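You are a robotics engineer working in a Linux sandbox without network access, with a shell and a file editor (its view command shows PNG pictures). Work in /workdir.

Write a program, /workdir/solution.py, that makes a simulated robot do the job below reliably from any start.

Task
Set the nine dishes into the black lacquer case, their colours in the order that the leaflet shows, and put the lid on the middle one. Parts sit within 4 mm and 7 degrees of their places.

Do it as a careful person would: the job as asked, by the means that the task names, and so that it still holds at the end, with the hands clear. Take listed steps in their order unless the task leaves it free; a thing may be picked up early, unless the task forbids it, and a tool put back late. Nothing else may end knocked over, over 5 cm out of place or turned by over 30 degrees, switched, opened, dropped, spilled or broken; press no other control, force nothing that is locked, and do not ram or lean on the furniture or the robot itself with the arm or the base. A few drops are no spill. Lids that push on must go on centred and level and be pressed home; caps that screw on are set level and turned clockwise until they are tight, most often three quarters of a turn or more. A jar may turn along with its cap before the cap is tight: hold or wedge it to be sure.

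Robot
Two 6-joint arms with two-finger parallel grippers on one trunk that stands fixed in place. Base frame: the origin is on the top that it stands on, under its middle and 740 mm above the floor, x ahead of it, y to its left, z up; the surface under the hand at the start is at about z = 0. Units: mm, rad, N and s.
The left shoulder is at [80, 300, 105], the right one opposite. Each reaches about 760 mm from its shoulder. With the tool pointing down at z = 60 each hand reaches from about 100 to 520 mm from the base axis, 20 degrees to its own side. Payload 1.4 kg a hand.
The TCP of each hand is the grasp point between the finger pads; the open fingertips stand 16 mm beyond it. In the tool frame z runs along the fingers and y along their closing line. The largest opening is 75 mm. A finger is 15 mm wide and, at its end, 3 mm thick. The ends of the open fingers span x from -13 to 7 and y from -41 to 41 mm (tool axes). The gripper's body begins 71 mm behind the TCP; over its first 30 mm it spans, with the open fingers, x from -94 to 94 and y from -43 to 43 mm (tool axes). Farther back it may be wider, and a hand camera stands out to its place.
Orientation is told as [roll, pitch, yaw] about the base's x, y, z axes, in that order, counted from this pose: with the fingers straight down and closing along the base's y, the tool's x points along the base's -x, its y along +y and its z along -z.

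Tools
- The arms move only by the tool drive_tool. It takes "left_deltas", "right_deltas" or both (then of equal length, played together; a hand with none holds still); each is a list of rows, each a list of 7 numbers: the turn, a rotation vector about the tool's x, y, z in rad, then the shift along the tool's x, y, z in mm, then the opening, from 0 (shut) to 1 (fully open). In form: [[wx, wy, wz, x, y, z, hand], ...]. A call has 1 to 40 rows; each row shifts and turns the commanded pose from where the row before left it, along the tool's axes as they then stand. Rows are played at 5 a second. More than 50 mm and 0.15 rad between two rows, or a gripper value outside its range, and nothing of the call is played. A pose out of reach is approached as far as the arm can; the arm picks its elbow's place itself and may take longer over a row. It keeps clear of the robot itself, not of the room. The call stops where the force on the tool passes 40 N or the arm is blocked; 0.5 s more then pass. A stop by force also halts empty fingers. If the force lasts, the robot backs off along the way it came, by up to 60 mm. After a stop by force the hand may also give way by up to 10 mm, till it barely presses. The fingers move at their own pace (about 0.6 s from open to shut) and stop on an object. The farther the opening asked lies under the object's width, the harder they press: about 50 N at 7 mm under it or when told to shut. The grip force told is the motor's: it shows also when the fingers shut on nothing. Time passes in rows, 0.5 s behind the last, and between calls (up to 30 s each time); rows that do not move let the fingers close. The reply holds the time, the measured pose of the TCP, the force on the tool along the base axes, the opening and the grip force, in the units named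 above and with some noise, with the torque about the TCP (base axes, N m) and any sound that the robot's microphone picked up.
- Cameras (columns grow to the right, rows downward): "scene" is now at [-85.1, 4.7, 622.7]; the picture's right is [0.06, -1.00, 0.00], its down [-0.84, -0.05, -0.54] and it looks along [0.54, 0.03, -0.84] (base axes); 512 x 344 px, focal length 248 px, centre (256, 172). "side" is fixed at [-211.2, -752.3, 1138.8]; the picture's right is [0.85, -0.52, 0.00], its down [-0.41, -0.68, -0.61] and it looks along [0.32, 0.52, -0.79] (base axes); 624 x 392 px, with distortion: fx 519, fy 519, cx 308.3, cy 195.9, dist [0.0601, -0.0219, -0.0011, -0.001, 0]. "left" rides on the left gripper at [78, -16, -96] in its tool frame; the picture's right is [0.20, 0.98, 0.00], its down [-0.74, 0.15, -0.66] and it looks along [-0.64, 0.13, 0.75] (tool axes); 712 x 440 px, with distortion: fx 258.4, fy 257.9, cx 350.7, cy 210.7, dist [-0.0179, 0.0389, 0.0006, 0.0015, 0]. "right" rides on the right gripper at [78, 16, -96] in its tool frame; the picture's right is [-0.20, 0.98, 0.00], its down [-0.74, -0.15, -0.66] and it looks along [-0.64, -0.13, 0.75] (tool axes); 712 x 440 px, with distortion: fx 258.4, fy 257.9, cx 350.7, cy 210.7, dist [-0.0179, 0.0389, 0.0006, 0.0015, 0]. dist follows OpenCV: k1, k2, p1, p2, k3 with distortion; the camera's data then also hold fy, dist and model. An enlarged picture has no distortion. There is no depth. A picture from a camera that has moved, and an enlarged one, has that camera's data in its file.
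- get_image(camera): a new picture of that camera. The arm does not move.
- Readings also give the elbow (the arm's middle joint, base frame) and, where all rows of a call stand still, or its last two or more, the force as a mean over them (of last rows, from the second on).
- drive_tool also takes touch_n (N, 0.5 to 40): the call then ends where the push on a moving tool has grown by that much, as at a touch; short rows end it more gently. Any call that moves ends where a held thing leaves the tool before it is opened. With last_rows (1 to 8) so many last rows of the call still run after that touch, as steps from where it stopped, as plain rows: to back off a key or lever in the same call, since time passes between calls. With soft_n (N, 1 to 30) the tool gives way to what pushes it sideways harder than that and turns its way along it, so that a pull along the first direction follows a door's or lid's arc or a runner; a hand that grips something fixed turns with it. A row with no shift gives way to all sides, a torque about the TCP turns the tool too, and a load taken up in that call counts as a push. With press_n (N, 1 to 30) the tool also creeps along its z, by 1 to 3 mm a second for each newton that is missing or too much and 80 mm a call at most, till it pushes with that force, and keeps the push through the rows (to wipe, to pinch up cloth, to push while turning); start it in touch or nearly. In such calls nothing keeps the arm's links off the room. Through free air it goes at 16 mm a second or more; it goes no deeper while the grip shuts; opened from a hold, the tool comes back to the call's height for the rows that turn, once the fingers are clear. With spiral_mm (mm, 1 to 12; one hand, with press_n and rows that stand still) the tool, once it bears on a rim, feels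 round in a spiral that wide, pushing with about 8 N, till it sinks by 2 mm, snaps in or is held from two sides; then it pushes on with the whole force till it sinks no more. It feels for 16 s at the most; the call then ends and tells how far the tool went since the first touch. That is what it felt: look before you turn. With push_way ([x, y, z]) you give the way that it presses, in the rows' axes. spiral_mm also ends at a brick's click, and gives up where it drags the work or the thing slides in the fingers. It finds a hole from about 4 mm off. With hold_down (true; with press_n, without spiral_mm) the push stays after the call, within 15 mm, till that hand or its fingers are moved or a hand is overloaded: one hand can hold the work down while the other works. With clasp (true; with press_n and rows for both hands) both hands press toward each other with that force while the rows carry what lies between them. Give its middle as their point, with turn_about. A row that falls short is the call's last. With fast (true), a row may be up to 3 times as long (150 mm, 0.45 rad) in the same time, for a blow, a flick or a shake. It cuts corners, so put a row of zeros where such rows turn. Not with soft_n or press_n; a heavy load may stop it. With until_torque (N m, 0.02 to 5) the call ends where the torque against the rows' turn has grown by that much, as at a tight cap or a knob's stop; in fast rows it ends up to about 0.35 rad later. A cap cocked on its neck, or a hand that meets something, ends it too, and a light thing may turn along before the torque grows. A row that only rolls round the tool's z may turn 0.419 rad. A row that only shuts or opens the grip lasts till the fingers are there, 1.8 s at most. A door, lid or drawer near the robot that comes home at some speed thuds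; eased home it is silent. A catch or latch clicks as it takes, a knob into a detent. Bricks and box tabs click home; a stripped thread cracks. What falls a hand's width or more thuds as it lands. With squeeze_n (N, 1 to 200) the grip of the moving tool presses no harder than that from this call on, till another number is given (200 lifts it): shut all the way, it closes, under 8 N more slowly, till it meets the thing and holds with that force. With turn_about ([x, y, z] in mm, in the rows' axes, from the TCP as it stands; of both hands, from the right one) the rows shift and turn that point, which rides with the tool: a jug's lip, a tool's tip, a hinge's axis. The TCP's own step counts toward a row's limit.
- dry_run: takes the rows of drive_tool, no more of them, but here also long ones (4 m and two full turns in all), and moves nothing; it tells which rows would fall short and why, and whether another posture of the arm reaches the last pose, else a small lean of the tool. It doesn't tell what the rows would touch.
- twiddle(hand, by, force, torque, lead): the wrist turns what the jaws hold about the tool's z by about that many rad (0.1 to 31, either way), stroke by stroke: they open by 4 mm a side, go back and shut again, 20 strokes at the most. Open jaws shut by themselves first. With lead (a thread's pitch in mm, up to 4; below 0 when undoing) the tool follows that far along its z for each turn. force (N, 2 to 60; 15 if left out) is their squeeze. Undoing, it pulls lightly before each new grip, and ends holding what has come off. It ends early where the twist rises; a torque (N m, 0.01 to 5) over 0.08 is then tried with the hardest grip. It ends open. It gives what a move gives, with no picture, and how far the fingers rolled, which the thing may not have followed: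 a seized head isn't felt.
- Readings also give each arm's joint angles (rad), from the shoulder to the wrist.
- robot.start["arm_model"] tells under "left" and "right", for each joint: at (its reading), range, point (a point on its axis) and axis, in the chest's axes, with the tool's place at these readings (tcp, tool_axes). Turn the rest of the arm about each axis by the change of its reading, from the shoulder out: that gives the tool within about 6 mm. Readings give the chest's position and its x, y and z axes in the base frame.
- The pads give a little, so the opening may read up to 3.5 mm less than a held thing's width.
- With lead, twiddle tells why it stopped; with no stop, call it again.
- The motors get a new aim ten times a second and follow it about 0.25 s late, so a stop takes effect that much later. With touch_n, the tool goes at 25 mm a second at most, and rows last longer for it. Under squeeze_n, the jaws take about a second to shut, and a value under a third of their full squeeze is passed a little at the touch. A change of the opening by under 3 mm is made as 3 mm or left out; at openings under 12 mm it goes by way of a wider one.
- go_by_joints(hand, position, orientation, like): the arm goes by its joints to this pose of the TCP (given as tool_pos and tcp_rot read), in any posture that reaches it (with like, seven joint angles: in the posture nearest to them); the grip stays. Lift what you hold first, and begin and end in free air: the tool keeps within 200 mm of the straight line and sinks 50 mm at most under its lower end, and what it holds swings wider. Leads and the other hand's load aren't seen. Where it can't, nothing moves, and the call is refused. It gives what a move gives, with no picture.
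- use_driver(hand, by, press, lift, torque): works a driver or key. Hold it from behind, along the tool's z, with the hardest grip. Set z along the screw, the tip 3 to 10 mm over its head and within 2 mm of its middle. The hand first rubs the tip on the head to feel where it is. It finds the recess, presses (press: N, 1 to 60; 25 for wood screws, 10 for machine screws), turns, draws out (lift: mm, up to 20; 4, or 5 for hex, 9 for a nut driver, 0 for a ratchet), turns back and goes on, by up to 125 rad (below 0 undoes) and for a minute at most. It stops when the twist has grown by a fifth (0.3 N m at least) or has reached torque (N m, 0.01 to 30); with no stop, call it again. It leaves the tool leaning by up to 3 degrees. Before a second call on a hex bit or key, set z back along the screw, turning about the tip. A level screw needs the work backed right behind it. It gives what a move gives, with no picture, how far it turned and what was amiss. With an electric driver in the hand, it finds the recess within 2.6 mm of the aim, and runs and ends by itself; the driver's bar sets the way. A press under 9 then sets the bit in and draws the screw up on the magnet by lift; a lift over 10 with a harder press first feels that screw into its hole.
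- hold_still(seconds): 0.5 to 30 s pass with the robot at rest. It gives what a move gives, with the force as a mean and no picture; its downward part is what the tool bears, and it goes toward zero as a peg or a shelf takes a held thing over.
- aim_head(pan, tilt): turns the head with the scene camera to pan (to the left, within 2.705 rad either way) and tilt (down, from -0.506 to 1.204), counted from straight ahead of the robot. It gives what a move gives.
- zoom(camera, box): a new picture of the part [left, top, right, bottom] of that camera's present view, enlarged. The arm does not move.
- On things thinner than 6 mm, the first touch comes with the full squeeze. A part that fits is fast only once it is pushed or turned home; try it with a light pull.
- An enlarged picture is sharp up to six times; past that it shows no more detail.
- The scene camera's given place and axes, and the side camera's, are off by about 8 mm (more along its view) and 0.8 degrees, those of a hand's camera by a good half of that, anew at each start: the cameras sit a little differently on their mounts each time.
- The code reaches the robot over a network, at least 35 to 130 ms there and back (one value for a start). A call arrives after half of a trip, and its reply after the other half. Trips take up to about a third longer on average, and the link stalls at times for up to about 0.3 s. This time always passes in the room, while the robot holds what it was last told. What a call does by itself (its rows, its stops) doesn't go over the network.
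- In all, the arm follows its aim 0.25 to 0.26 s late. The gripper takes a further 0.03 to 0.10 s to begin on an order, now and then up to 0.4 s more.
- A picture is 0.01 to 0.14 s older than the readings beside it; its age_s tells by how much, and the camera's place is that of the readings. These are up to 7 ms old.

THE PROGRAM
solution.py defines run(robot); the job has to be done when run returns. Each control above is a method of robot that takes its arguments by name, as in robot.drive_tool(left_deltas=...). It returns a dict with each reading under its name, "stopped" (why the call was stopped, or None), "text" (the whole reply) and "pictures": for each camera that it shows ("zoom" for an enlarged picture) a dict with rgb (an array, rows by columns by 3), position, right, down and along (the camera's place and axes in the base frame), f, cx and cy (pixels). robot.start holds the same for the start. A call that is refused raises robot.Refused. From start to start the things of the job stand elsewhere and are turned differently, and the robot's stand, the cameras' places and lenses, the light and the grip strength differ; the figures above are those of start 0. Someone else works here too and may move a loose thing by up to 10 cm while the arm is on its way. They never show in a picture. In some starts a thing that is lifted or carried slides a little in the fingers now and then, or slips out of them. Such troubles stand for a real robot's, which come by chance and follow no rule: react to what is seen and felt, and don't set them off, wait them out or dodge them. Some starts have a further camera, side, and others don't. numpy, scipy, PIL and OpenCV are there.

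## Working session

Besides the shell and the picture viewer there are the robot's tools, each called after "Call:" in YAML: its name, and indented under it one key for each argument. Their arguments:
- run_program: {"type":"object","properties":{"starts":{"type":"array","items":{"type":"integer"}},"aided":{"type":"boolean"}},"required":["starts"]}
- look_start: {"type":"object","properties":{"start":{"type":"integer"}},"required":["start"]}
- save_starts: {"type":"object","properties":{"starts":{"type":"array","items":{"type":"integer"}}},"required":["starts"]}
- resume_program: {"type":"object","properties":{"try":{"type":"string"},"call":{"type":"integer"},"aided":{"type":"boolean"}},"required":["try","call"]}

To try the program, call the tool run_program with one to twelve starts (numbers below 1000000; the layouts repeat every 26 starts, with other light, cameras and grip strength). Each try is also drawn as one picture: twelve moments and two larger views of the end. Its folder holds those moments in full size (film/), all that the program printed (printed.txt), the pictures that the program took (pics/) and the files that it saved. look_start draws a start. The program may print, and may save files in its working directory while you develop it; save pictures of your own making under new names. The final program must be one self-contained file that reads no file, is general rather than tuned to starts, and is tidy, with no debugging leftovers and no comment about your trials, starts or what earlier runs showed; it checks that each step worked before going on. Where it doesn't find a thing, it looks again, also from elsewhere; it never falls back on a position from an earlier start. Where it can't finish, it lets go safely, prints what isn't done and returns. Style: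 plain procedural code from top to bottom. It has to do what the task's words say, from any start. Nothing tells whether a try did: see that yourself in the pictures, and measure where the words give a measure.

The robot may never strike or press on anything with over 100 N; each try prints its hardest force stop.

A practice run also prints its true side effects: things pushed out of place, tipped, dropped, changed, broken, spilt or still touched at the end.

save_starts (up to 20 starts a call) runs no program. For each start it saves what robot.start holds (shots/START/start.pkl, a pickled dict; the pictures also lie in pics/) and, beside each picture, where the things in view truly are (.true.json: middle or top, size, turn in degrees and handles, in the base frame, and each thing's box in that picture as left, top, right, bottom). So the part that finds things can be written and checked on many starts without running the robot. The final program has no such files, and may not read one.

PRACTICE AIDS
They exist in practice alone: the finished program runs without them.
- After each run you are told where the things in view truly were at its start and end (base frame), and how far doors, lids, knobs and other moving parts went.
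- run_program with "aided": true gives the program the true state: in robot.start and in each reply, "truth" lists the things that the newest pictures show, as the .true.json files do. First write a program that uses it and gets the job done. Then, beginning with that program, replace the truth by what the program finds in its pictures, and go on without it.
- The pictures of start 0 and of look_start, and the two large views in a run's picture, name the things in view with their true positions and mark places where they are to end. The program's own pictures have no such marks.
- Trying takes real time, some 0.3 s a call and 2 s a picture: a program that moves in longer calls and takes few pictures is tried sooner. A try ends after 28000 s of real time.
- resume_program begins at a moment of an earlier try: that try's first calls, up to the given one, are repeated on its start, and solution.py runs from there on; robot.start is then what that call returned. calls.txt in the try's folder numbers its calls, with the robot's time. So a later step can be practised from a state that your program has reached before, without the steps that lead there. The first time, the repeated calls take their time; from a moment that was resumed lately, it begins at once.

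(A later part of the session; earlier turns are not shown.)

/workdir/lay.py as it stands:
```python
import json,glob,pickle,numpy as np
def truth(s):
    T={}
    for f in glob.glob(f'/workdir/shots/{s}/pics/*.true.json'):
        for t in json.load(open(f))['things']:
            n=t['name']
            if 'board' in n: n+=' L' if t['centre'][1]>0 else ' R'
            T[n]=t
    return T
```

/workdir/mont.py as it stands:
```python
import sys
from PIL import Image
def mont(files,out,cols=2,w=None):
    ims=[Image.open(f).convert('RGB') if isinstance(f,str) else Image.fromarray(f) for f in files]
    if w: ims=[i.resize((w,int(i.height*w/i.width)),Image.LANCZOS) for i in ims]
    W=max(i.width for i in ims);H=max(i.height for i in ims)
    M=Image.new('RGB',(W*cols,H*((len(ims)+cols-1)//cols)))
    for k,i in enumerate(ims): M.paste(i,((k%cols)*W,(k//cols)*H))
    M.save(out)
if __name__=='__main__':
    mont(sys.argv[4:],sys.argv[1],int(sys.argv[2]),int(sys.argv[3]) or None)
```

View /workdir/m1.png

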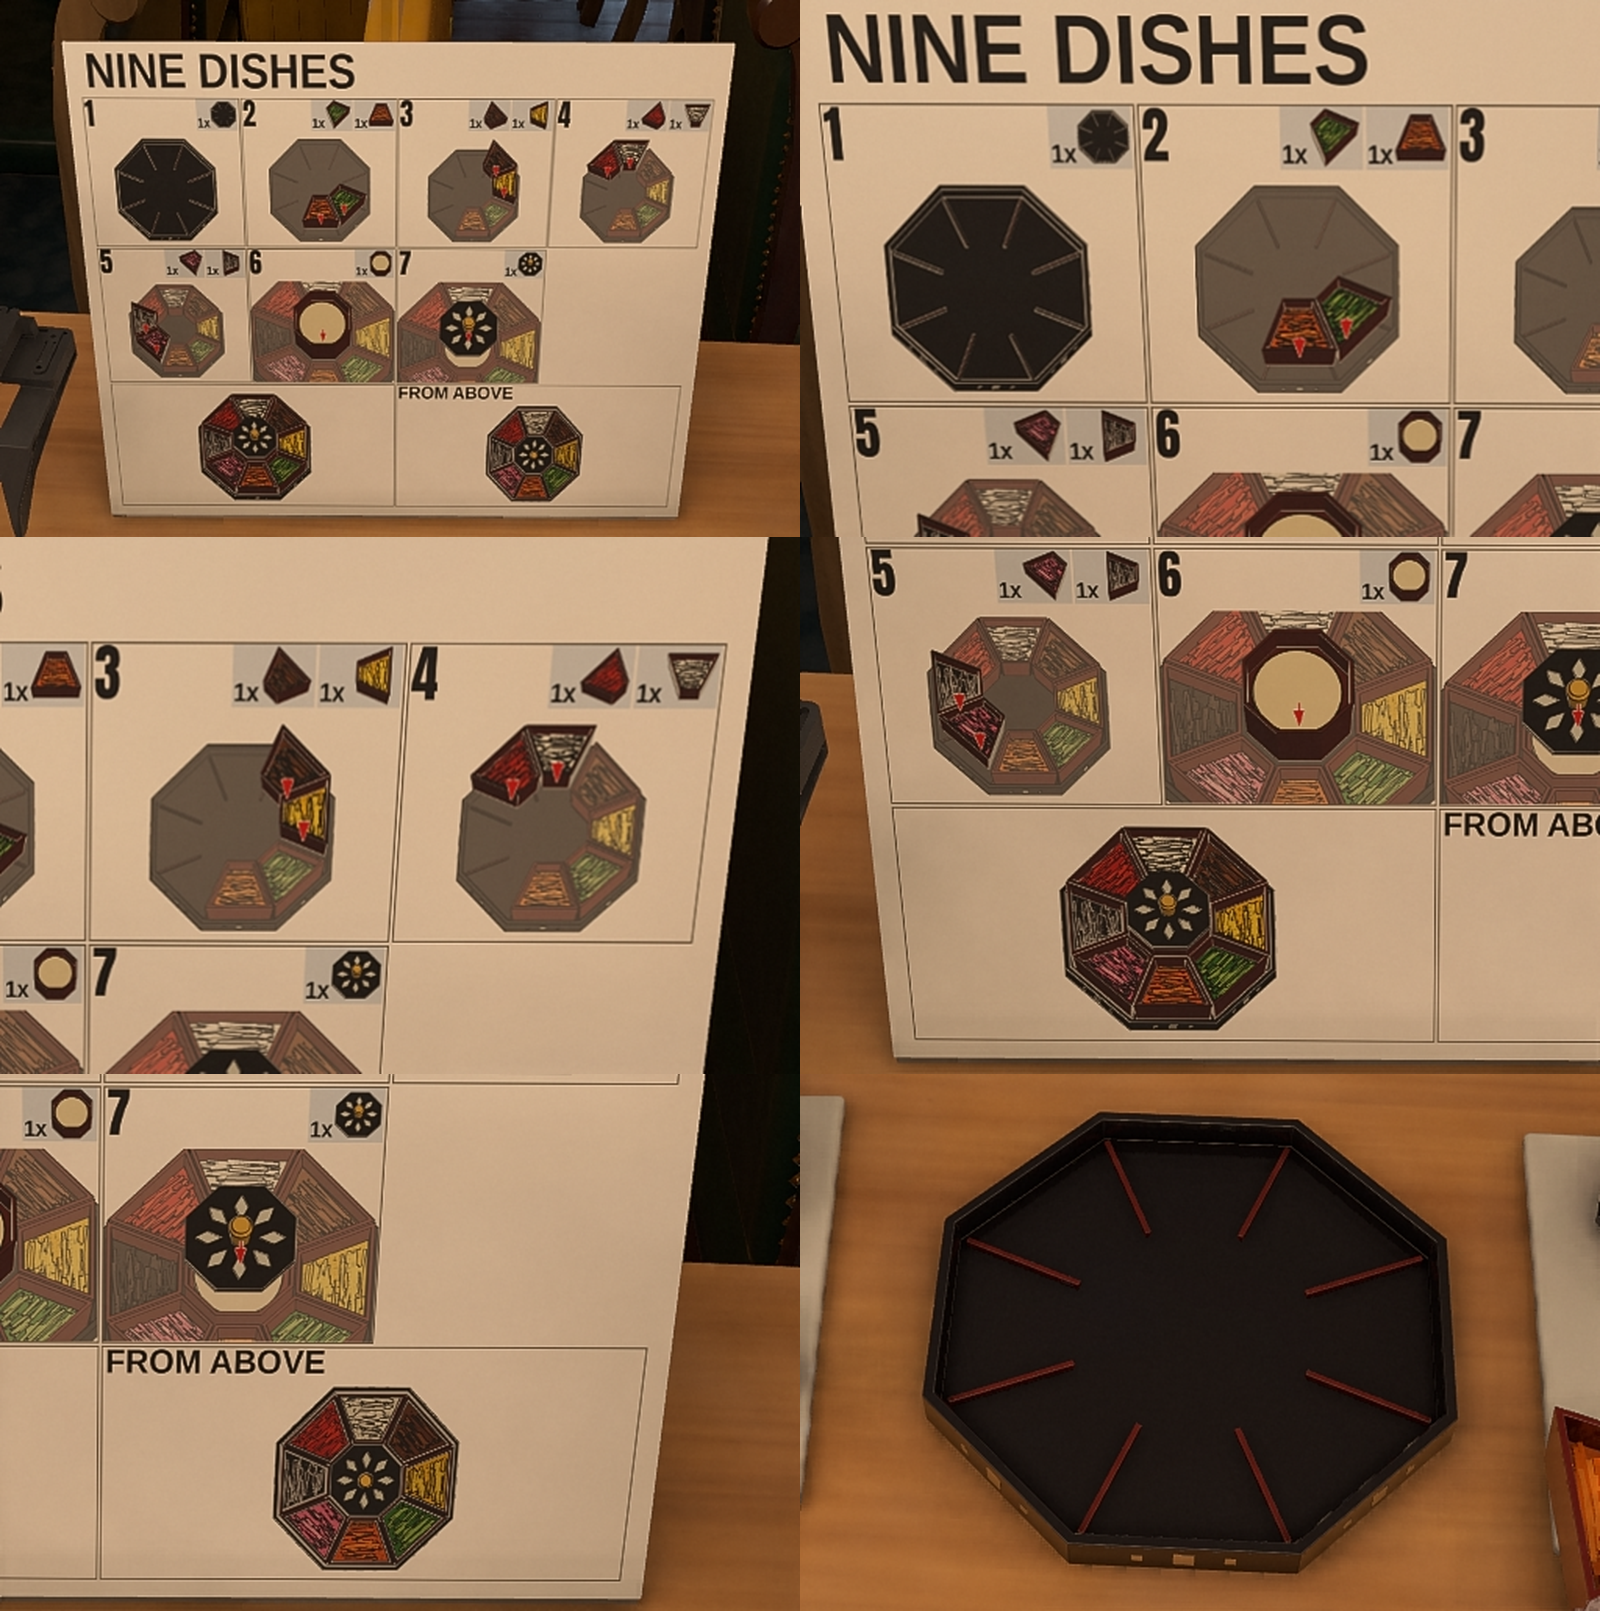

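Call:
run_program:
  starts: [1,10,11,16,21,27]
  aided: true

```text
start 1: the program ran to its end; ended at 0 s after 1 calls; force stops 0; side effects: none; picture: runs/004_start1/film.png
truly, at the start (base frame, mm): lacquer case middle [302.0, -42.0, 9.0], turned -94.0 degrees; carrot dish middle [180.0, -264.0, 26.0], turned 142.0 degrees; cucumber dish middle [222.0, 159.0, 26.0], turned -84.0 degrees; egg yolk dish middle [208.0, 421.0, 26.0], turned 8.0 degrees; beef dish middle [215.0, -380.0, 26.0], turned 46.0 degrees; egg white dish middle [317.0, -395.0, 26.0], turned 100.0 degrees; pepper dish middle [251.0, 301.0, 26.0], turned 83.0 degrees; mushroom dish middle [258.0, -521.0, 23.0], turned 154.0 degrees; radish dish middle [351.0, 407.0, 26.0], turned 67.0 degrees; wheat wrap dish middle [327.0, 176.0, 32.0], turned -82.0 degrees; inlaid lid middle [323.0, -255.0, 24.0], turned -102.0 degrees; dish board middle [272.0, 268.0, 4.0], turned -92.0 degrees; dish board middle [265.0, -345.0, 4.0], turned -90.0 degrees; nine dishes leaflet middle [568.0, 73.0, 133.0], turned -94.0 degrees
truly, at the end (base frame, mm): lacquer case middle [302.0, -42.0, 9.0], turned -94.0 degrees; carrot dish middle [180.0, -264.0, 26.0], turned 142.0 degrees; cucumber dish middle [222.0, 159.0, 26.0], turned -84.0 degrees; egg yolk dish middle [208.0, 421.0, 26.0], turned 8.0 degrees; beef dish middle [215.0, -380.0, 26.0], turned 46.0 degrees; egg white dish middle [317.0, -395.0, 26.0], turned 100.0 degrees; pepper dish middle [251.0, 301.0, 26.0], turned 83.0 degrees; mushroom dish middle [258.0, -521.0, 23.0], turned 154.0 degrees; radish dish middle [351.0, 407.0, 26.0], turned 67.0 degrees; wheat wrap dish middle [327.0, 176.0, 32.0], turned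 -82.0 degrees; inlaid lid middle [323.0, -255.0, 24.0], turned -102.0 degrees; dish board middle [272.0, 268.0, 4.0], turned -92.0 degrees; dish board middle [265.0, -345.0, 4.0], turned -90.0 degrees; nine dishes leaflet middle [568.0, 73.0, 133.0], turned -94.0 degrees

start 10: the program ran to its end; ended at 0 s after 1 calls; force stops 0; side effects: none; picture: runs/004_start10/film.png
truly, at the start (base frame, mm): lacquer case middle [343.0, 3.0, 9.0], turned -94.0 degrees; carrot dish middle [219.0, -184.0, 26.0], turned -112.0 degrees; cucumber dish middle [270.0, 209.0, 26.0], turned -87.0 degrees; egg yolk dish middle [372.0, 475.0, 26.0], turned 115.0 degrees; beef dish middle [264.0, -300.0, 26.0], turned 85.0 degrees; egg white dish middle [362.0, -352.0, 26.0], turned 99.0 degrees; pepper dish middle [280.0, 318.0, 26.0], turned 90.0 degrees; mushroom dish middle [326.0, -469.0, 25.0], turned -67.0 degrees; radish dish middle [205.0, 458.0, 22.0], turned 53.0 degrees; wheat wrap dish middle [377.0, 220.0, 32.0], turned -85.0 degrees; inlaid lid middle [370.0, -212.0, 24.0], turned -103.0 degrees; dish board middle [327.0, 314.0, 4.0], turned -95.0 degrees; dish board middle [311.0, -301.0, 4.0], turned -91.0 degrees; nine dishes leaflet middle [603.0, -55.0, 133.0], turned -85.0 degrees
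truly, at the end (base frame, mm): lacquer case middle [343.0, 3.0, 9.0], turned -94.0 degrees; carrot dish middle [219.0, -184.0, 26.0], turned -112.0 degrees; cucumber dish middle [270.0, 209.0, 26.0], turned -87.0 degrees; egg yolk dish middle [372.0, 475.0, 26.0], turned 115.0 degrees; beef dish middle [264.0, -300.0, 26.0], turned 85.0 degrees; egg white dish middle [362.0, -352.0, 26.0], turned 99.0 degrees; pepper dish middle [280.0, 318.0, 26.0], turned 90.0 degrees; mushroom dish middle [326.0, -469.0, 25.0], turned -67.0 degrees; radish dish middle [205.0, 458.0, 22.0], turned 53.0 degrees; wheat wrap dish middle [377.0, 220.0, 32.0], turned -85.0 degrees; inlaid lid middle [370.0, -212.0, 24.0], turned -103.0 degrees; dish board middle [327.0, 314.0, 4.0], turned -95.0 degrees; dish board middle [311.0, -301.0, 4.0], turned -91.0 degrees; nine dishes leaflet middle [603.0, -55.0, 133.0], turned -85.0 degrees

start 11: the program ran to its end; ended at 0 s after 1 calls; force stops 0; side effects: none; picture: runs/004_start11/film.png
truly, at the start (base frame, mm): lacquer case middle [352.0, 17.0, 9.0], turned -90.0 degrees; carrot dish middle [272.0, -181.0, 26.0], turned 174.0 degrees; cucumber dish middle [375.0, 318.0, 26.0], turned 14.0 degrees; egg yolk dish middle [209.0, 476.0, 26.0], turned 33.0 degrees; beef dish middle [287.0, -290.0, 26.0], turned 83.0 degrees; egg white dish middle [381.0, -319.0, 26.0], turned -87.0 degrees; pepper dish middle [259.0, 325.0, 26.0], turned 94.0 degrees; mushroom dish middle [226.0, -464.0, 23.0], turned -122.0 degrees; radish dish middle [355.0, 432.0, 26.0], turned -67.0 degrees; wheat wrap dish middle [387.0, 199.0, 32.0], turned 29.0 degrees; inlaid lid middle [397.0, -206.0, 24.0], turned -105.0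 degrees; dish board middle [334.0, -292.0, 4.0], turned -93.0 degrees; dish board middle [306.0, 324.0, 4.0], turned -91.0 degrees; nine dishes leaflet middle [619.0, -27.0, 133.0], turned -91.0 degrees; grill burner middle [647.0, -190.0, -123.0], turned -90.0 degrees
truly, at the end (base frame, mm): lacquer case middle [352.0, 17.0, 9.0], turned -90.0 degrees; carrot dish middle [272.0, -181.0, 26.0], turned 174.0 degrees; cucumber dish middle [375.0, 318.0, 26.0], turned 14.0 degrees; egg yolk dish middle [209.0, 476.0, 26.0], turned 33.0 degrees; beef dish middle [287.0, -290.0, 26.0], turned 83.0 degrees; egg white dish middle [381.0, -319.0, 26.0], turned -87.0 degrees; pepper dish middle [259.0, 325.0, 26.0], turned 94.0 degrees; mushroom dish middle [226.0, -464.0, 23.0], turned -122.0 degrees; radish dish middle [355.0, 432.0, 26.0], turned -67.0 degrees; wheat wrap dish middle [387.0, 199.0, 32.0], turned 29.0 degrees; inlaid lid middle [397.0, -206.0, 24.0], turned -105.0 degrees; dish board middle [334.0, -292.0, 4.0], turned -93.0 degrees; dish board middle [306.0, 324.0, 4.0], turned -91.0 degrees; nine dishes leaflet middle [619.0, -27.0, 133.0], turned -91.0 degrees; grill burner middle [647.0, -190.0, -123.0], turned -90.0 degrees

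start 16: the program crashed; ended at 0 s after 0 calls; force stops 0; side effects: none; picture: runs/004_start16/film.png
truly, at the start (base frame, mm): lacquer case middle [324.0, 86.0, 9.0], turned -87.0 degrees; carrot dish middle [240.0, -108.0, 26.0], turned -29.0 degrees; cucumber dish middle [267.0, 292.0, 26.0], turned -81.0 degrees; egg yolk dish middle [185.0, 375.0, 22.0], turned 88.0 degrees; beef dish middle [276.0, -211.0, 26.0], turned 88.0 degrees; egg white dish middle [383.0, -266.0, 26.0], turned 138.0 degrees; pepper dish middle [265.0, 402.0, 26.0], turned 96.0 degrees; mushroom dish middle [249.0, -316.0, 26.0], turned 9.0 degrees; radish dish middle [350.0, 551.0, 26.0], turned -172.0 degrees; wheat wrap dish middle [371.0, 313.0, 32.0], turned -79.0 degrees; inlaid lid middle [378.0, -127.0, 24.0], turned 149.0 degrees; dish board middle [323.0, -209.0, 4.0], turned -88.0 degrees; dish board middle [312.0, 402.0, 4.0], turned -89.0 degrees
truly, at the end (base frame, mm): lacquer case middle [324.0, 86.0, 9.0], turned -87.0 degrees; carrot dish middle [240.0, -108.0, 26.0], turned -29.0 degrees; cucumber dish middle [267.0, 292.0, 26.0], turned -81.0 degrees; egg yolk dish middle [185.0, 375.0, 22.0], turned 88.0 degrees; beef dish middle [276.0, -211.0, 26.0], turned 88.0 degrees; egg white dish middle [383.0, -266.0, 26.0], turned 138.0 degrees; pepper dish middle [265.0, 402.0, 26.0], turned 96.0 degrees; mushroom dish middle [249.0, -316.0, 26.0], turned 9.0 degrees; radish dish middle [350.0, 551.0, 26.0], turned -172.0 degrees; wheat wrap dish middle [371.0, 313.0, 32.0], turned -79.0 degrees; inlaid lid middle [378.0, -127.0, 24.0], turned 149.0 degrees; dish board middle [323.0, -209.0, 4.0], turned -88.0 degrees; dish board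 middle [312.0, 402.0, 4.0], turned -89.0 degrees
Traceback (most recent call last):
  File "solution.py", line 8, in run
    u,v=pr(t['nine dishes leaflet']['centre']);k=p['f']/248
           ~^^^^^^^^^^^^^^^^^^^^^^^
KeyError: 'nine dishes leaflet'

start 21: the program ran to its end; ended at 0 s after 1 calls; force stops 0; side effects: none; picture: runs/004_start21/film.png
truly, at the start (base frame, mm): lacquer case middle [364.0, 67.0, 9.0], turned -84.0 degrees; carrot dish middle [209.0, -191.0, 23.0], turned 39.0 degrees; cucumber dish middle [268.0, 255.0, 26.0], turned -82.0 degrees; egg yolk dish middle [224.0, 474.0, 26.0], turned -97.0 degrees; beef dish middle [293.0, -317.0, 26.0], turned -74.0 degrees; egg white dish middle [385.0, -296.0, 26.0], turned 101.0 degrees; pepper dish middle [271.0, 355.0, 26.0], turned 18.0 degrees; mushroom dish middle [305.0, -414.0, 25.0], turned -6.0 degrees; radish dish middle [332.0, 453.0, 26.0], turned 83.0 degrees; wheat wrap dish middle [396.0, 286.0, 32.0], turned 145.0 degrees; inlaid lid middle [389.0, -156.0, 24.0], turned -101.0 degrees; dish board middle [333.0, -247.0, 4.0], turned -89.0 degrees; dish board middle [315.0, 365.0, 4.0], turned -90.0 degrees; nine dishes leaflet middle [616.0, 34.0, 133.0], turned -94.0 degrees
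truly, at the end (base frame, mm): lacquer case middle [364.0, 67.0, 9.0], turned -84.0 degrees; carrot dish middle [209.0, -191.0, 23.0], turned 39.0 degrees; cucumber dish middle [268.0, 255.0, 26.0], turned -82.0 degrees; egg yolk dish middle [224.0, 474.0, 26.0], turned -97.0 degrees; beef dish middle [293.0, -317.0, 26.0], turned -74.0 degrees; egg white dish middle [385.0, -296.0, 26.0], turned 101.0 degrees; pepper dish middle [271.0, 355.0, 26.0], turned 18.0 degrees; mushroom dish middle [305.0, -414.0, 25.0], turned -6.0 degrees; radish dish middle [332.0, 453.0, 26.0], turned 83.0 degrees; wheat wrap dish middle [396.0, 286.0, 32.0], turned 145.0 degrees; inlaid lid middle [389.0, -156.0, 24.0], turned -101.0 degrees; dish board middle [333.0, -247.0, 4.0], turned -89.0 degrees; dish board middle [315.0, 365.0, 4.0], turned -90.0 degrees; nine dishes leaflet middle [616.0, 34.0, 133.0], turned -94.0 degrees

start 27: the program ran to its end; ended at 0 s after 1 calls; force stops 0; side effects: none; picture: runs/004_start27/film.png
truly, at the start (base frame, mm): lacquer case middle [302.0, -42.0, 9.0], turned -94.0 degrees; carrot dish middle [180.0, -264.0, 26.0], turned 142.0 degrees; cucumber dish middle [222.0, 159.0, 26.0], turned -84.0 degrees; egg yolk dish middle [208.0, 421.0, 26.0], turned 8.0 degrees; beef dish middle [215.0, -380.0, 26.0], turned 46.0 degrees; egg white dish middle [317.0, -395.0, 26.0], turned 100.0 degrees; pepper dish middle [251.0, 301.0, 26.0], turned 83.0 degrees; mushroom dish middle [258.0, -521.0, 23.0], turned 154.0 degrees; radish dish middle [351.0, 407.0, 26.0], turned 67.0 degrees; wheat wrap dish middle [327.0, 176.0, 32.0], turned -82.0 degrees; inlaid lid middle [323.0, -255.0, 24.0], turned -102.0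 degrees; dish board middle [272.0, 268.0, 4.0], turned -92.0 degrees; dish board middle [265.0, -345.0, 4.0], turned -90.0 degrees; nine dishes leaflet middle [568.0, 73.0, 133.0], turned -94.0 degrees
truly, at the end (base frame, mm): lacquer case middle [302.0, -42.0, 9.0], turned -94.0 degrees; carrot dish middle [180.0, -264.0, 26.0], turned 142.0 degrees; cucumber dish middle [222.0, 159.0, 26.0], turned -84.0 degrees; egg yolk dish middle [208.0, 421.0, 26.0], turned 8.0 degrees; beef dish middle [215.0, -380.0, 26.0], turned 46.0 degrees; egg white dish middle [317.0, -395.0, 26.0], turned 100.0 degrees; pepper dish middle [251.0, 301.0, 26.0], turned 83.0 degrees; mushroom dish middle [258.0, -521.0, 23.0], turned 154.0 degrees; radish dish middle [351.0, 407.0, 26.0], turned 67.0 degrees; wheat wrap dish middle [327.0, 176.0, 32.0], turned -82.0 degrees; inlaid lid middle [323.0, -255.0, 24.0], turned -102.0 degrees; dish board middle [272.0, 268.0, 4.0], turned -92.0 degrees; dish board middle [265.0, -345.0, 4.0], turned -90.0 degrees; nine dishes leaflet middle [568.0, 73.0, 133.0], turned -94.0 degrees
```

```bash
cd /workdir; cat > plotlay.py <<'E'
from lay import *
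import cv2
names=['lacquer case','nine dishes leaflet','carrot dish','cucumber dish','egg yolk dish','beef dish','egg white dish','pepper dish','mushroom dish','radish dish','wheat wrap dish','inlaid lid']
M=np.full((7*290,4*500,3),255,np.uint8)
col={'carrot':(0,128,255),'cucumber':(0,180,0),'egg yolk':(0,220,220),'beef':(30,60,120),'egg white':(200,200,200),'pepper':(0,0,255),'mushroom':(50,50,50),'radish':(200,100,255)}
for s in range(26):
    T=truth(s)
    if s>15: print(s,[ (T[n]['centre'][:2],T[n]['yaw']) for n in names[:2] if n in T], [(n[:6],T[n]['tilt']) for n in T if T[n]['tilt']], [n for n in names if n not in T],[n for n in T if n not in names and 'board' not in n])
    ox,oy=(s%4)*500+250,(s//4)*290+275
    P=lambda p:np.int32(np.c_[ox-p[:,1]*.4,oy-p[:,0]*.4])
    for n,t in T.items():
        a=np.radians(t['yaw']);R=np.array([[np.cos(a),-np.sin(a)],[np.sin(a),np.cos(a)]]);w,h,_=t['size']
        if n[:-5] in col: q=np.array([[-17,-29],[17,-29],[41,29],[-41,29]])*[1,-1]
        elif w==h: q=w/2/np.cos(np.pi/8)*np.c_[np.cos(np.pi/8+np.arange(8)*np.pi/4),np.sin(np.pi/8+np.arange(8)*np.pi/4)]
        else: q=np.array([[-w,-h],[w,-h],[w,h],[-w,h]])/2
        cv2.polylines(M,[P(q@R.T+t['centre'][:2])],True,col.get(n[:-5],(0,0,0)),2 if n[:-5] in col else 1)
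    for y in (300,-300): cv2.circle(M,tuple(P(np.array([[60,y]]))[0]),int(465*.4),(255,150,150),1)
    cv2.putText(M,str(s),(ox-240,oy-250),0,.7,(0,0,0))
cv2.imwrite('m1.png',M)
E
python3 plotlay.py; python3 mont.py m2.png 3 600 shots/16/pics/000_{scene,side,left}.png runs/004_start*/pics/001_zoom.png
```

```text
16 [([324.0, 86.0], -87.0)] [('egg yo', 10)] ['nine dishes leaflet'] []
17 [([324.0, 76.0], -85.0), ([564.0, 131.0], -91.0)] [('carrot', 11)] [] []
18 [([330.0, 68.0], -93.0), ([577.0, 110.0], -92.0)] [('egg yo', 12), ('mushro', 13), ('radish', 10)] [] []
19 [([350.0, 29.0], -92.0), ([606.0, 14.0], -86.0)] [('radish', 11)] [] []
20 [([315.0, -40.0], -81.0), ([565.0, -24.0], -94.0)] [('mushro', 11)] [] []
21 [([364.0, 67.0], -84.0), ([616.0, 34.0], -94.0)] [('carrot', 11), ('mushro', 14)] [] []
22 [([368.0, 9.0], -88.0), ([601.0, 77.0], -90.0)] [] [] []
23 [([324.0, 0.0], -87.0), ([596.0, 122.0], -89.0)] [] [] []
24 [([335.0, 10.0], -90.0), ([589.0, 28.0], -97.0)] [('mushro', 10), ('radish', 14)] [] []
25 [([335.0, 10.0], -90.0), ([586.0, 96.0], -88.0)] [('mushro', 8)] [] []
```

View /workdir/m1.png

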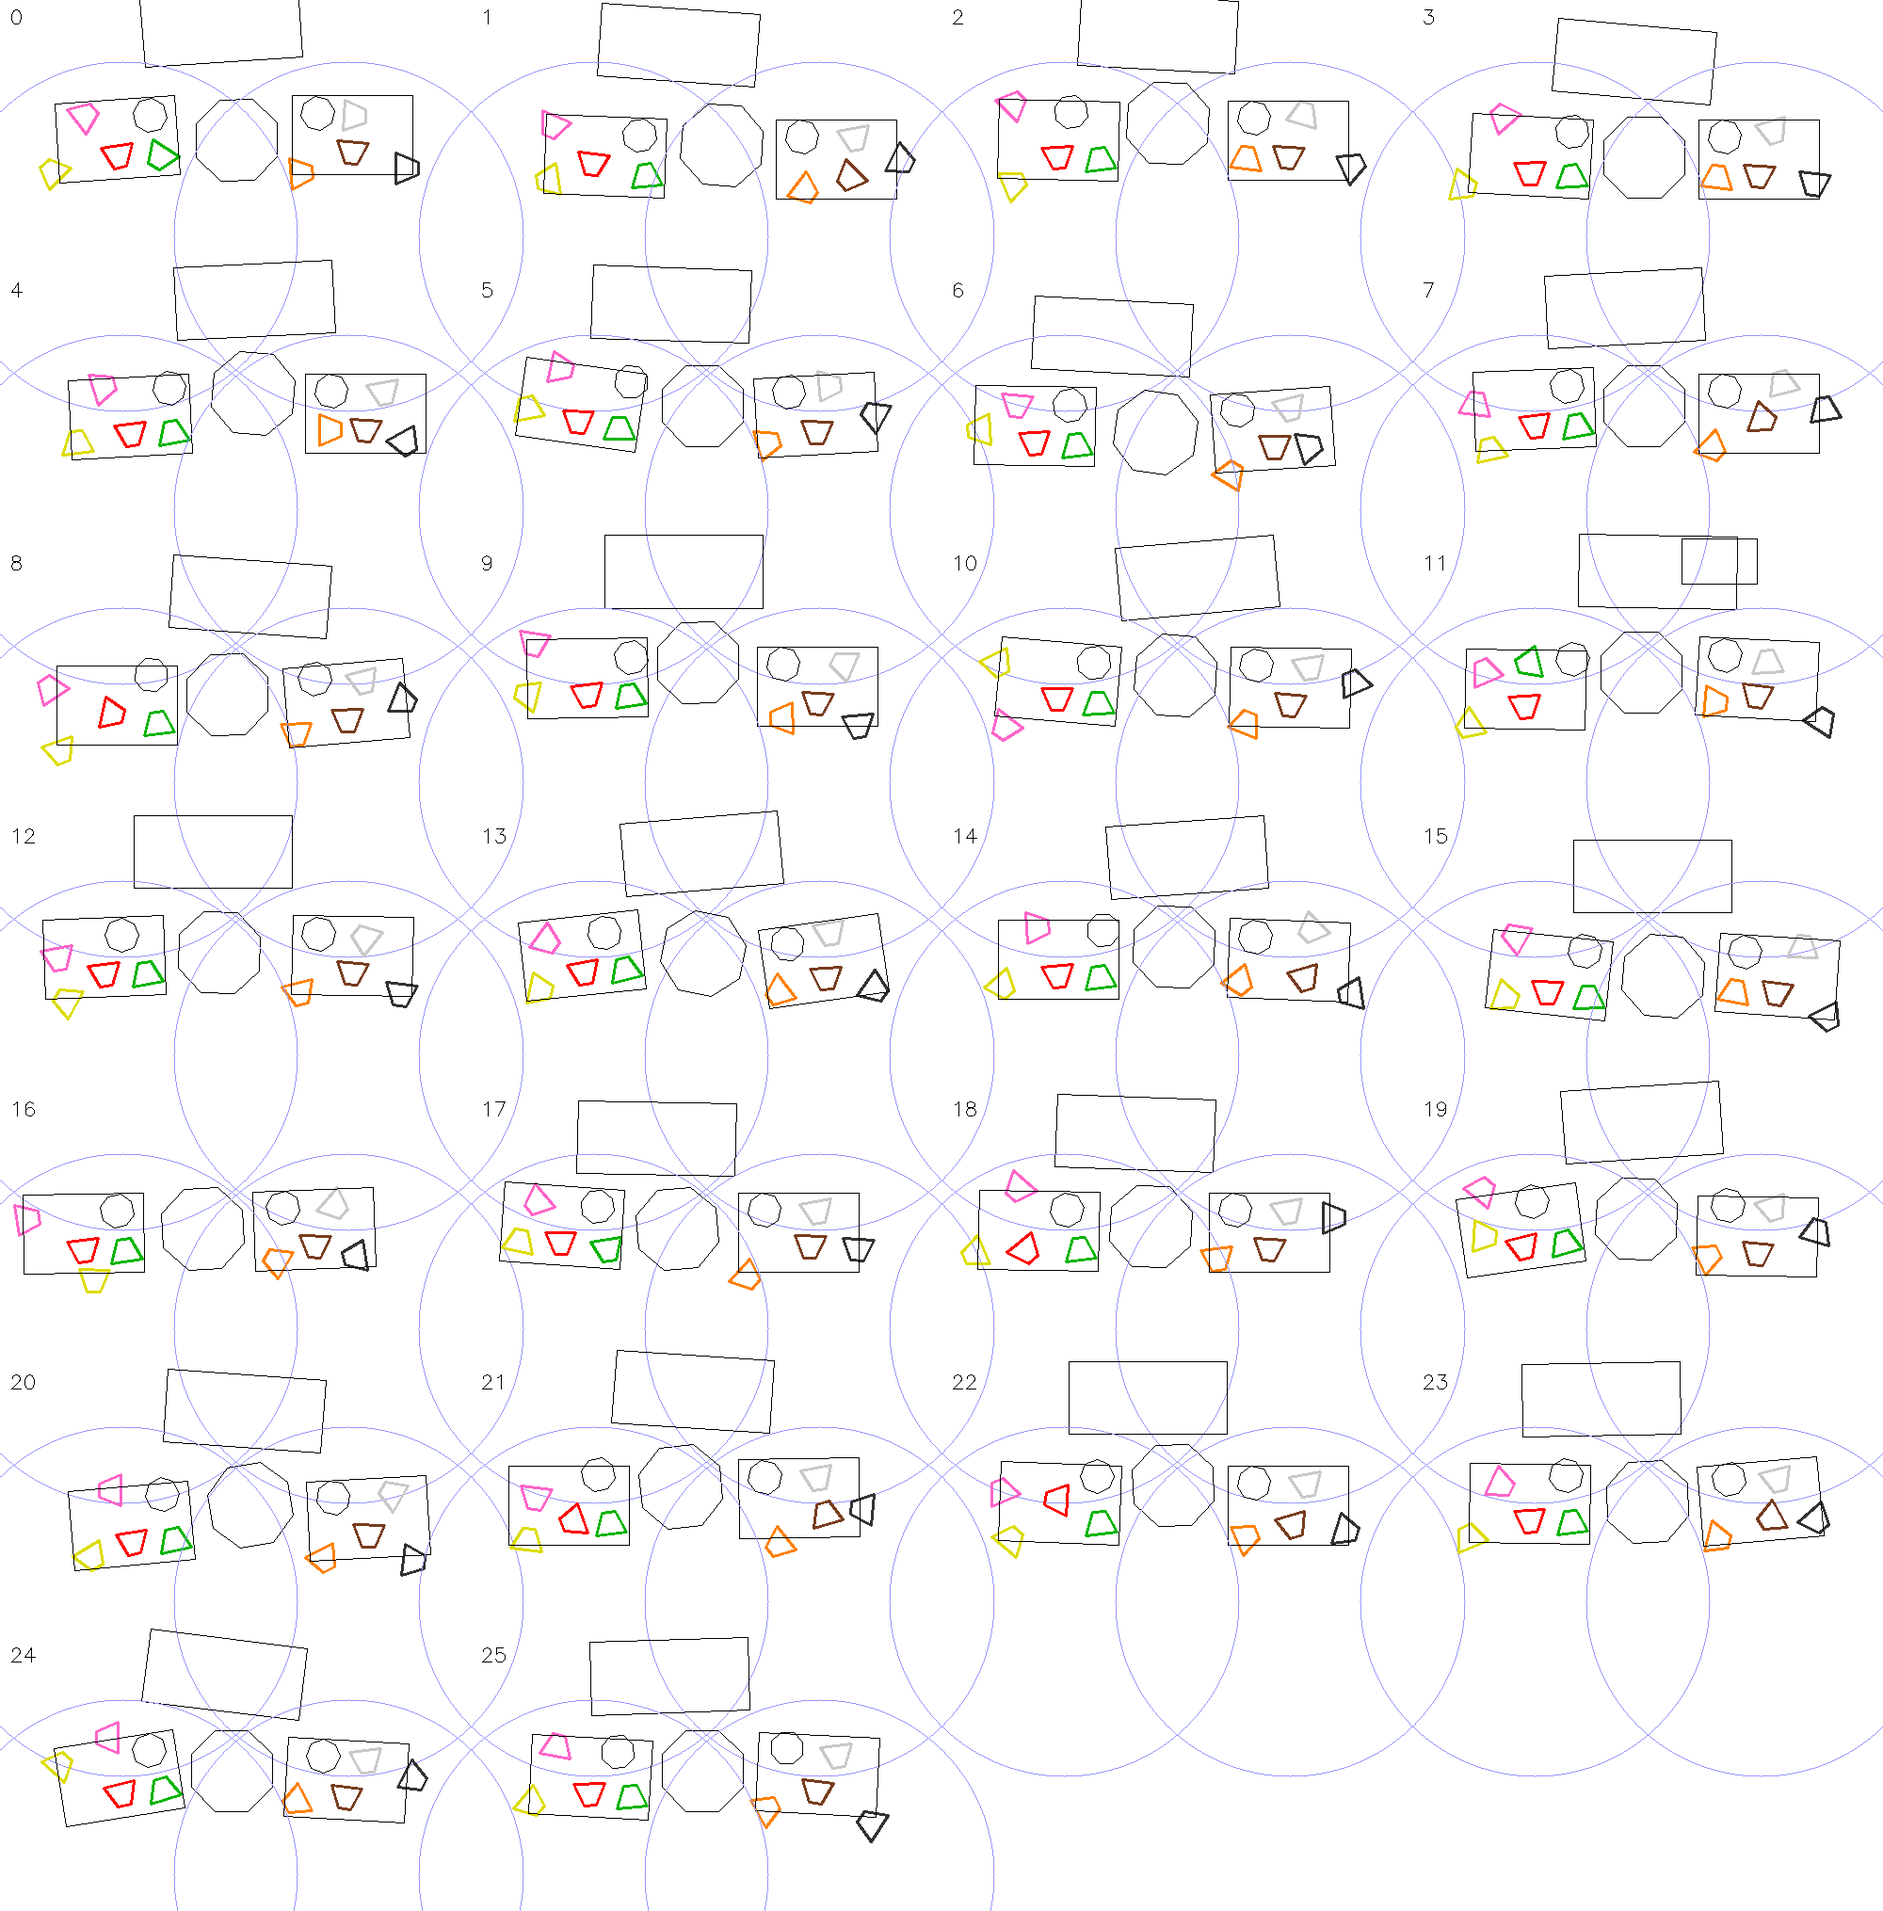

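View /workdir/m2.png

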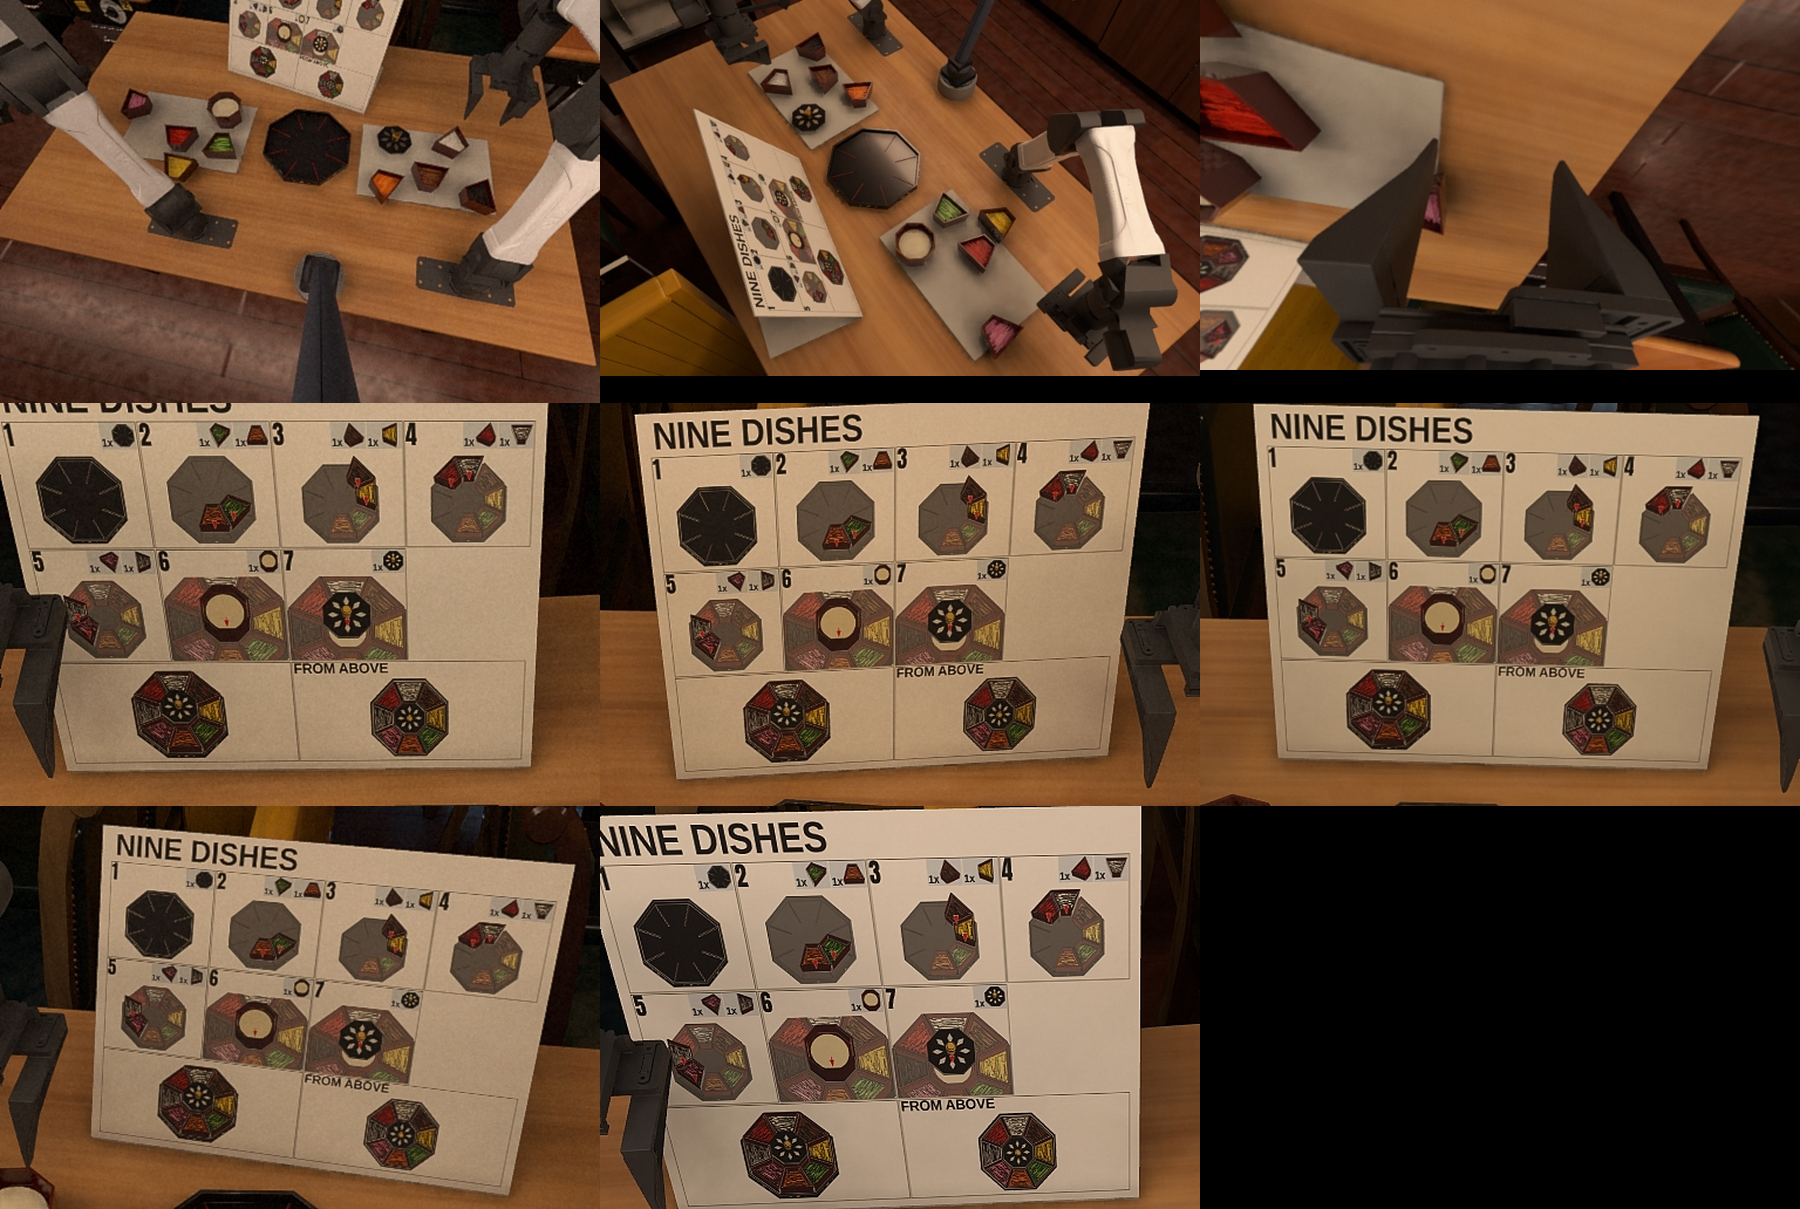

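Call:
run_program:
  starts: [0]

```text
start 0: the program ran to its end; ended at 44 s after 56 calls; force stops 0; side effects: none; picture: runs/005_start0/film.png
truly, at the start (base frame, mm): lacquer case middle [315.0, -4.0, 9.0], turned -89.0 degrees; carrot dish middle [227.0, -177.0, 26.0], turned -175.0 degrees; cucumber dish middle [269.0, 200.0, 26.0], turned 56.0 degrees; egg yolk dish middle [232.0, 486.0, 23.0], turned -45.0 degrees; beef dish middle [281.0, -310.0, 26.0], turned 86.0 degrees; egg white dish middle [380.0, -317.0, 26.0], turned 177.0 degrees; pepper dish middle [271.0, 310.0, 26.0], turned 99.0 degrees; mushroom dish middle [240.0, -456.0, 26.0], turned 180.0 degrees; radish dish middle [381.0, 398.0, 26.0], turned -142.0 degrees; wheat wrap dish middle [381.0, 227.0, 32.0], turned -76.0 degrees; inlaid lid middle [386.0, -219.0, 24.0], turned -102.0 degrees; dish board middle [328.0, -310.0, 4.0], turned -90.0 degrees; dish board middle [318.0, 313.0, 4.0], turned -86.0 degrees; nine dishes leaflet middle [619.0, 37.0, 133.0], turned -86.0 degrees
truly, at the end (base frame, mm): lacquer case middle [315.0, -4.0, 9.0], turned -89.0 degrees; carrot dish middle [227.0, -177.0, 26.0], turned -175.0 degrees; cucumber dish middle [269.0, 200.0, 26.0], turned 56.0 degrees; egg yolk dish middle [232.0, 486.0, 23.0], turned -45.0 degrees; beef dish middle [281.0, -310.0, 26.0], turned 86.0 degrees; egg white dish middle [380.0, -317.0, 26.0], turned 177.0 degrees; pepper dish middle [271.0, 310.0, 26.0], turned 99.0 degrees; mushroom dish middle [240.0, -456.0, 26.0], turned 180.0 degrees; radish dish middle [381.0, 398.0, 26.0], turned -142.0 degrees; wheat wrap dish middle [381.0, 227.0, 32.0], turned -76.0 degrees; inlaid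 lid middle [386.0, -219.0, 24.0], turned -102.0 degrees; dish board middle [328.0, -310.0, 4.0], turned -90.0 degrees; dish board middle [318.0, 313.0, 4.0], turned -86.0 degrees; nine dishes leaflet middle [619.0, 37.0, 133.0], turned -86.0 degrees
0.431, 0.0, 1.271, 1.435, 1.56, 0.007] None []
z+2 35.5 [397.6, 296.0, 128.2] [-0.01, 0.0, 0.002] [1.3, 0.3, 0.6] [0.005, 0.431, 0.0, 1.285, 1.424, 1.56, 0.007] None []
z+2 36.3 [397.5, 295.8, 126.3] [-0.01, 0.0, 0.002] [1.0, 0.2, 1.1] [0.007, 0.431, 0.0, 1.293, 1.417, 1.56, 0.007] None []
z+2 37.1 [397.6, 296.2, 124.2] [-0.01, 0.0, 0.002] [0.7, -0.2, 1.6] [0.005, 0.431, 0.0, 1.302, 1.408, 1.56, 0.007] None []
z-2 37.9 [397.4, 296.1, 124.3] [-0.01, 0.002, 0.002] [-0.2, 0.6, 0.4] [0.005, 0.431, 0.0, 1.302, 1.41, 1.56, 0.007] None []
z-2 38.7 [397.2, 295.7, 124.2] [-0.011, 0.003, 0.002] [-2.2, 0.4, -0.6] [0.007, 0.431, 0.0, 1.3, 1.412, 1.56, 0.009] None []
z-2 39.5 [397.6, 295.9, 125.0] [-0.011, 0.002, 0.002] [-4.1, -0.4, -1.2] [0.007, 0.433, 0.0, 1.297, 1.414, 1.56, 0.009] None []
z-2 40.3 [398.5, 295.9, 126.9] [-0.01, -0.004, 0.002] [-3.7, 0.6, -1.3] [0.007, 0.433, 0.0, 1.29, 1.417, 1.56, 0.009] None []
z-2 41.1 [400.1, 295.8, 130.7] [-0.01, -0.01, 0.002] [-1.2, 0.5, -2.0] [0.007, 0.433, 0.0, 1.272, 1.426, 1.56, 0.007] None []
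z-2 41.9 [399.1, 295.9, 132.3] [-0.011, -0.007, 0.002] [-4.3, 0.7, -2.1] [0.007, 0.433, 0.0, 1.267, 1.435, 1.56, 0.007] None []
z-2 42.7 [399.4, 296.0, 134.2] [-0.01, -0.011, 0.002] [-2.4, 0.7, -1.1] [0.007, 0.433, 0.0, 1.258, 1.442, 1.56, 0.009] None []
z-2 43.5 [399.7, 295.7, 136.7] [-0.01, -0.011, 0.002] [-2.5, 0.8, -1.8] [0.007, 0.435, 0.0, 1.246, 1.45, 1.56, 0.009] None []
{'stopped': None, 'text': 'left hand would fall short: row 1 (row 1: joint 4 at its end (1 is at the shoulder); short by 239.0 mm and 0.0 rad; no clear posture reaches the last pose from here; it does with the tool turned by [-0.524, 0.0, 0.0] rad about the base axes)', 'left hand would fall short': 'row 1 (row 1: joint 4 at its end (1 is at the shoulder); short by 239.0 mm and 0.0 rad; no clear posture reaches the last pose from here; it does with the tool turned by [-0.524, 0.0, 0.0] rad about the base axes)', 'pictures': {}}
{'stopped': None, 'text': 'left hand would fall short: row 1, 2 (row 1: joint 4 at its end (1 is at the shoulder); short by 39.0 mm and 0.0 rad; no clear posture reaches the last pose from here; it does with the tool turned by [0.454, -0.262, 0.0] rad about the base axes)', 'left hand would fall short': 'row 1, 2 (row 1: joint 4 at its end (1 is at the shoulder); short by 39.0 mm and 0.0 rad; no clear posture reaches the last pose from here; it does with the tool turned by [0.454, -0.262, 0.0] rad about the base axes)', 'pictures': {}}
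```

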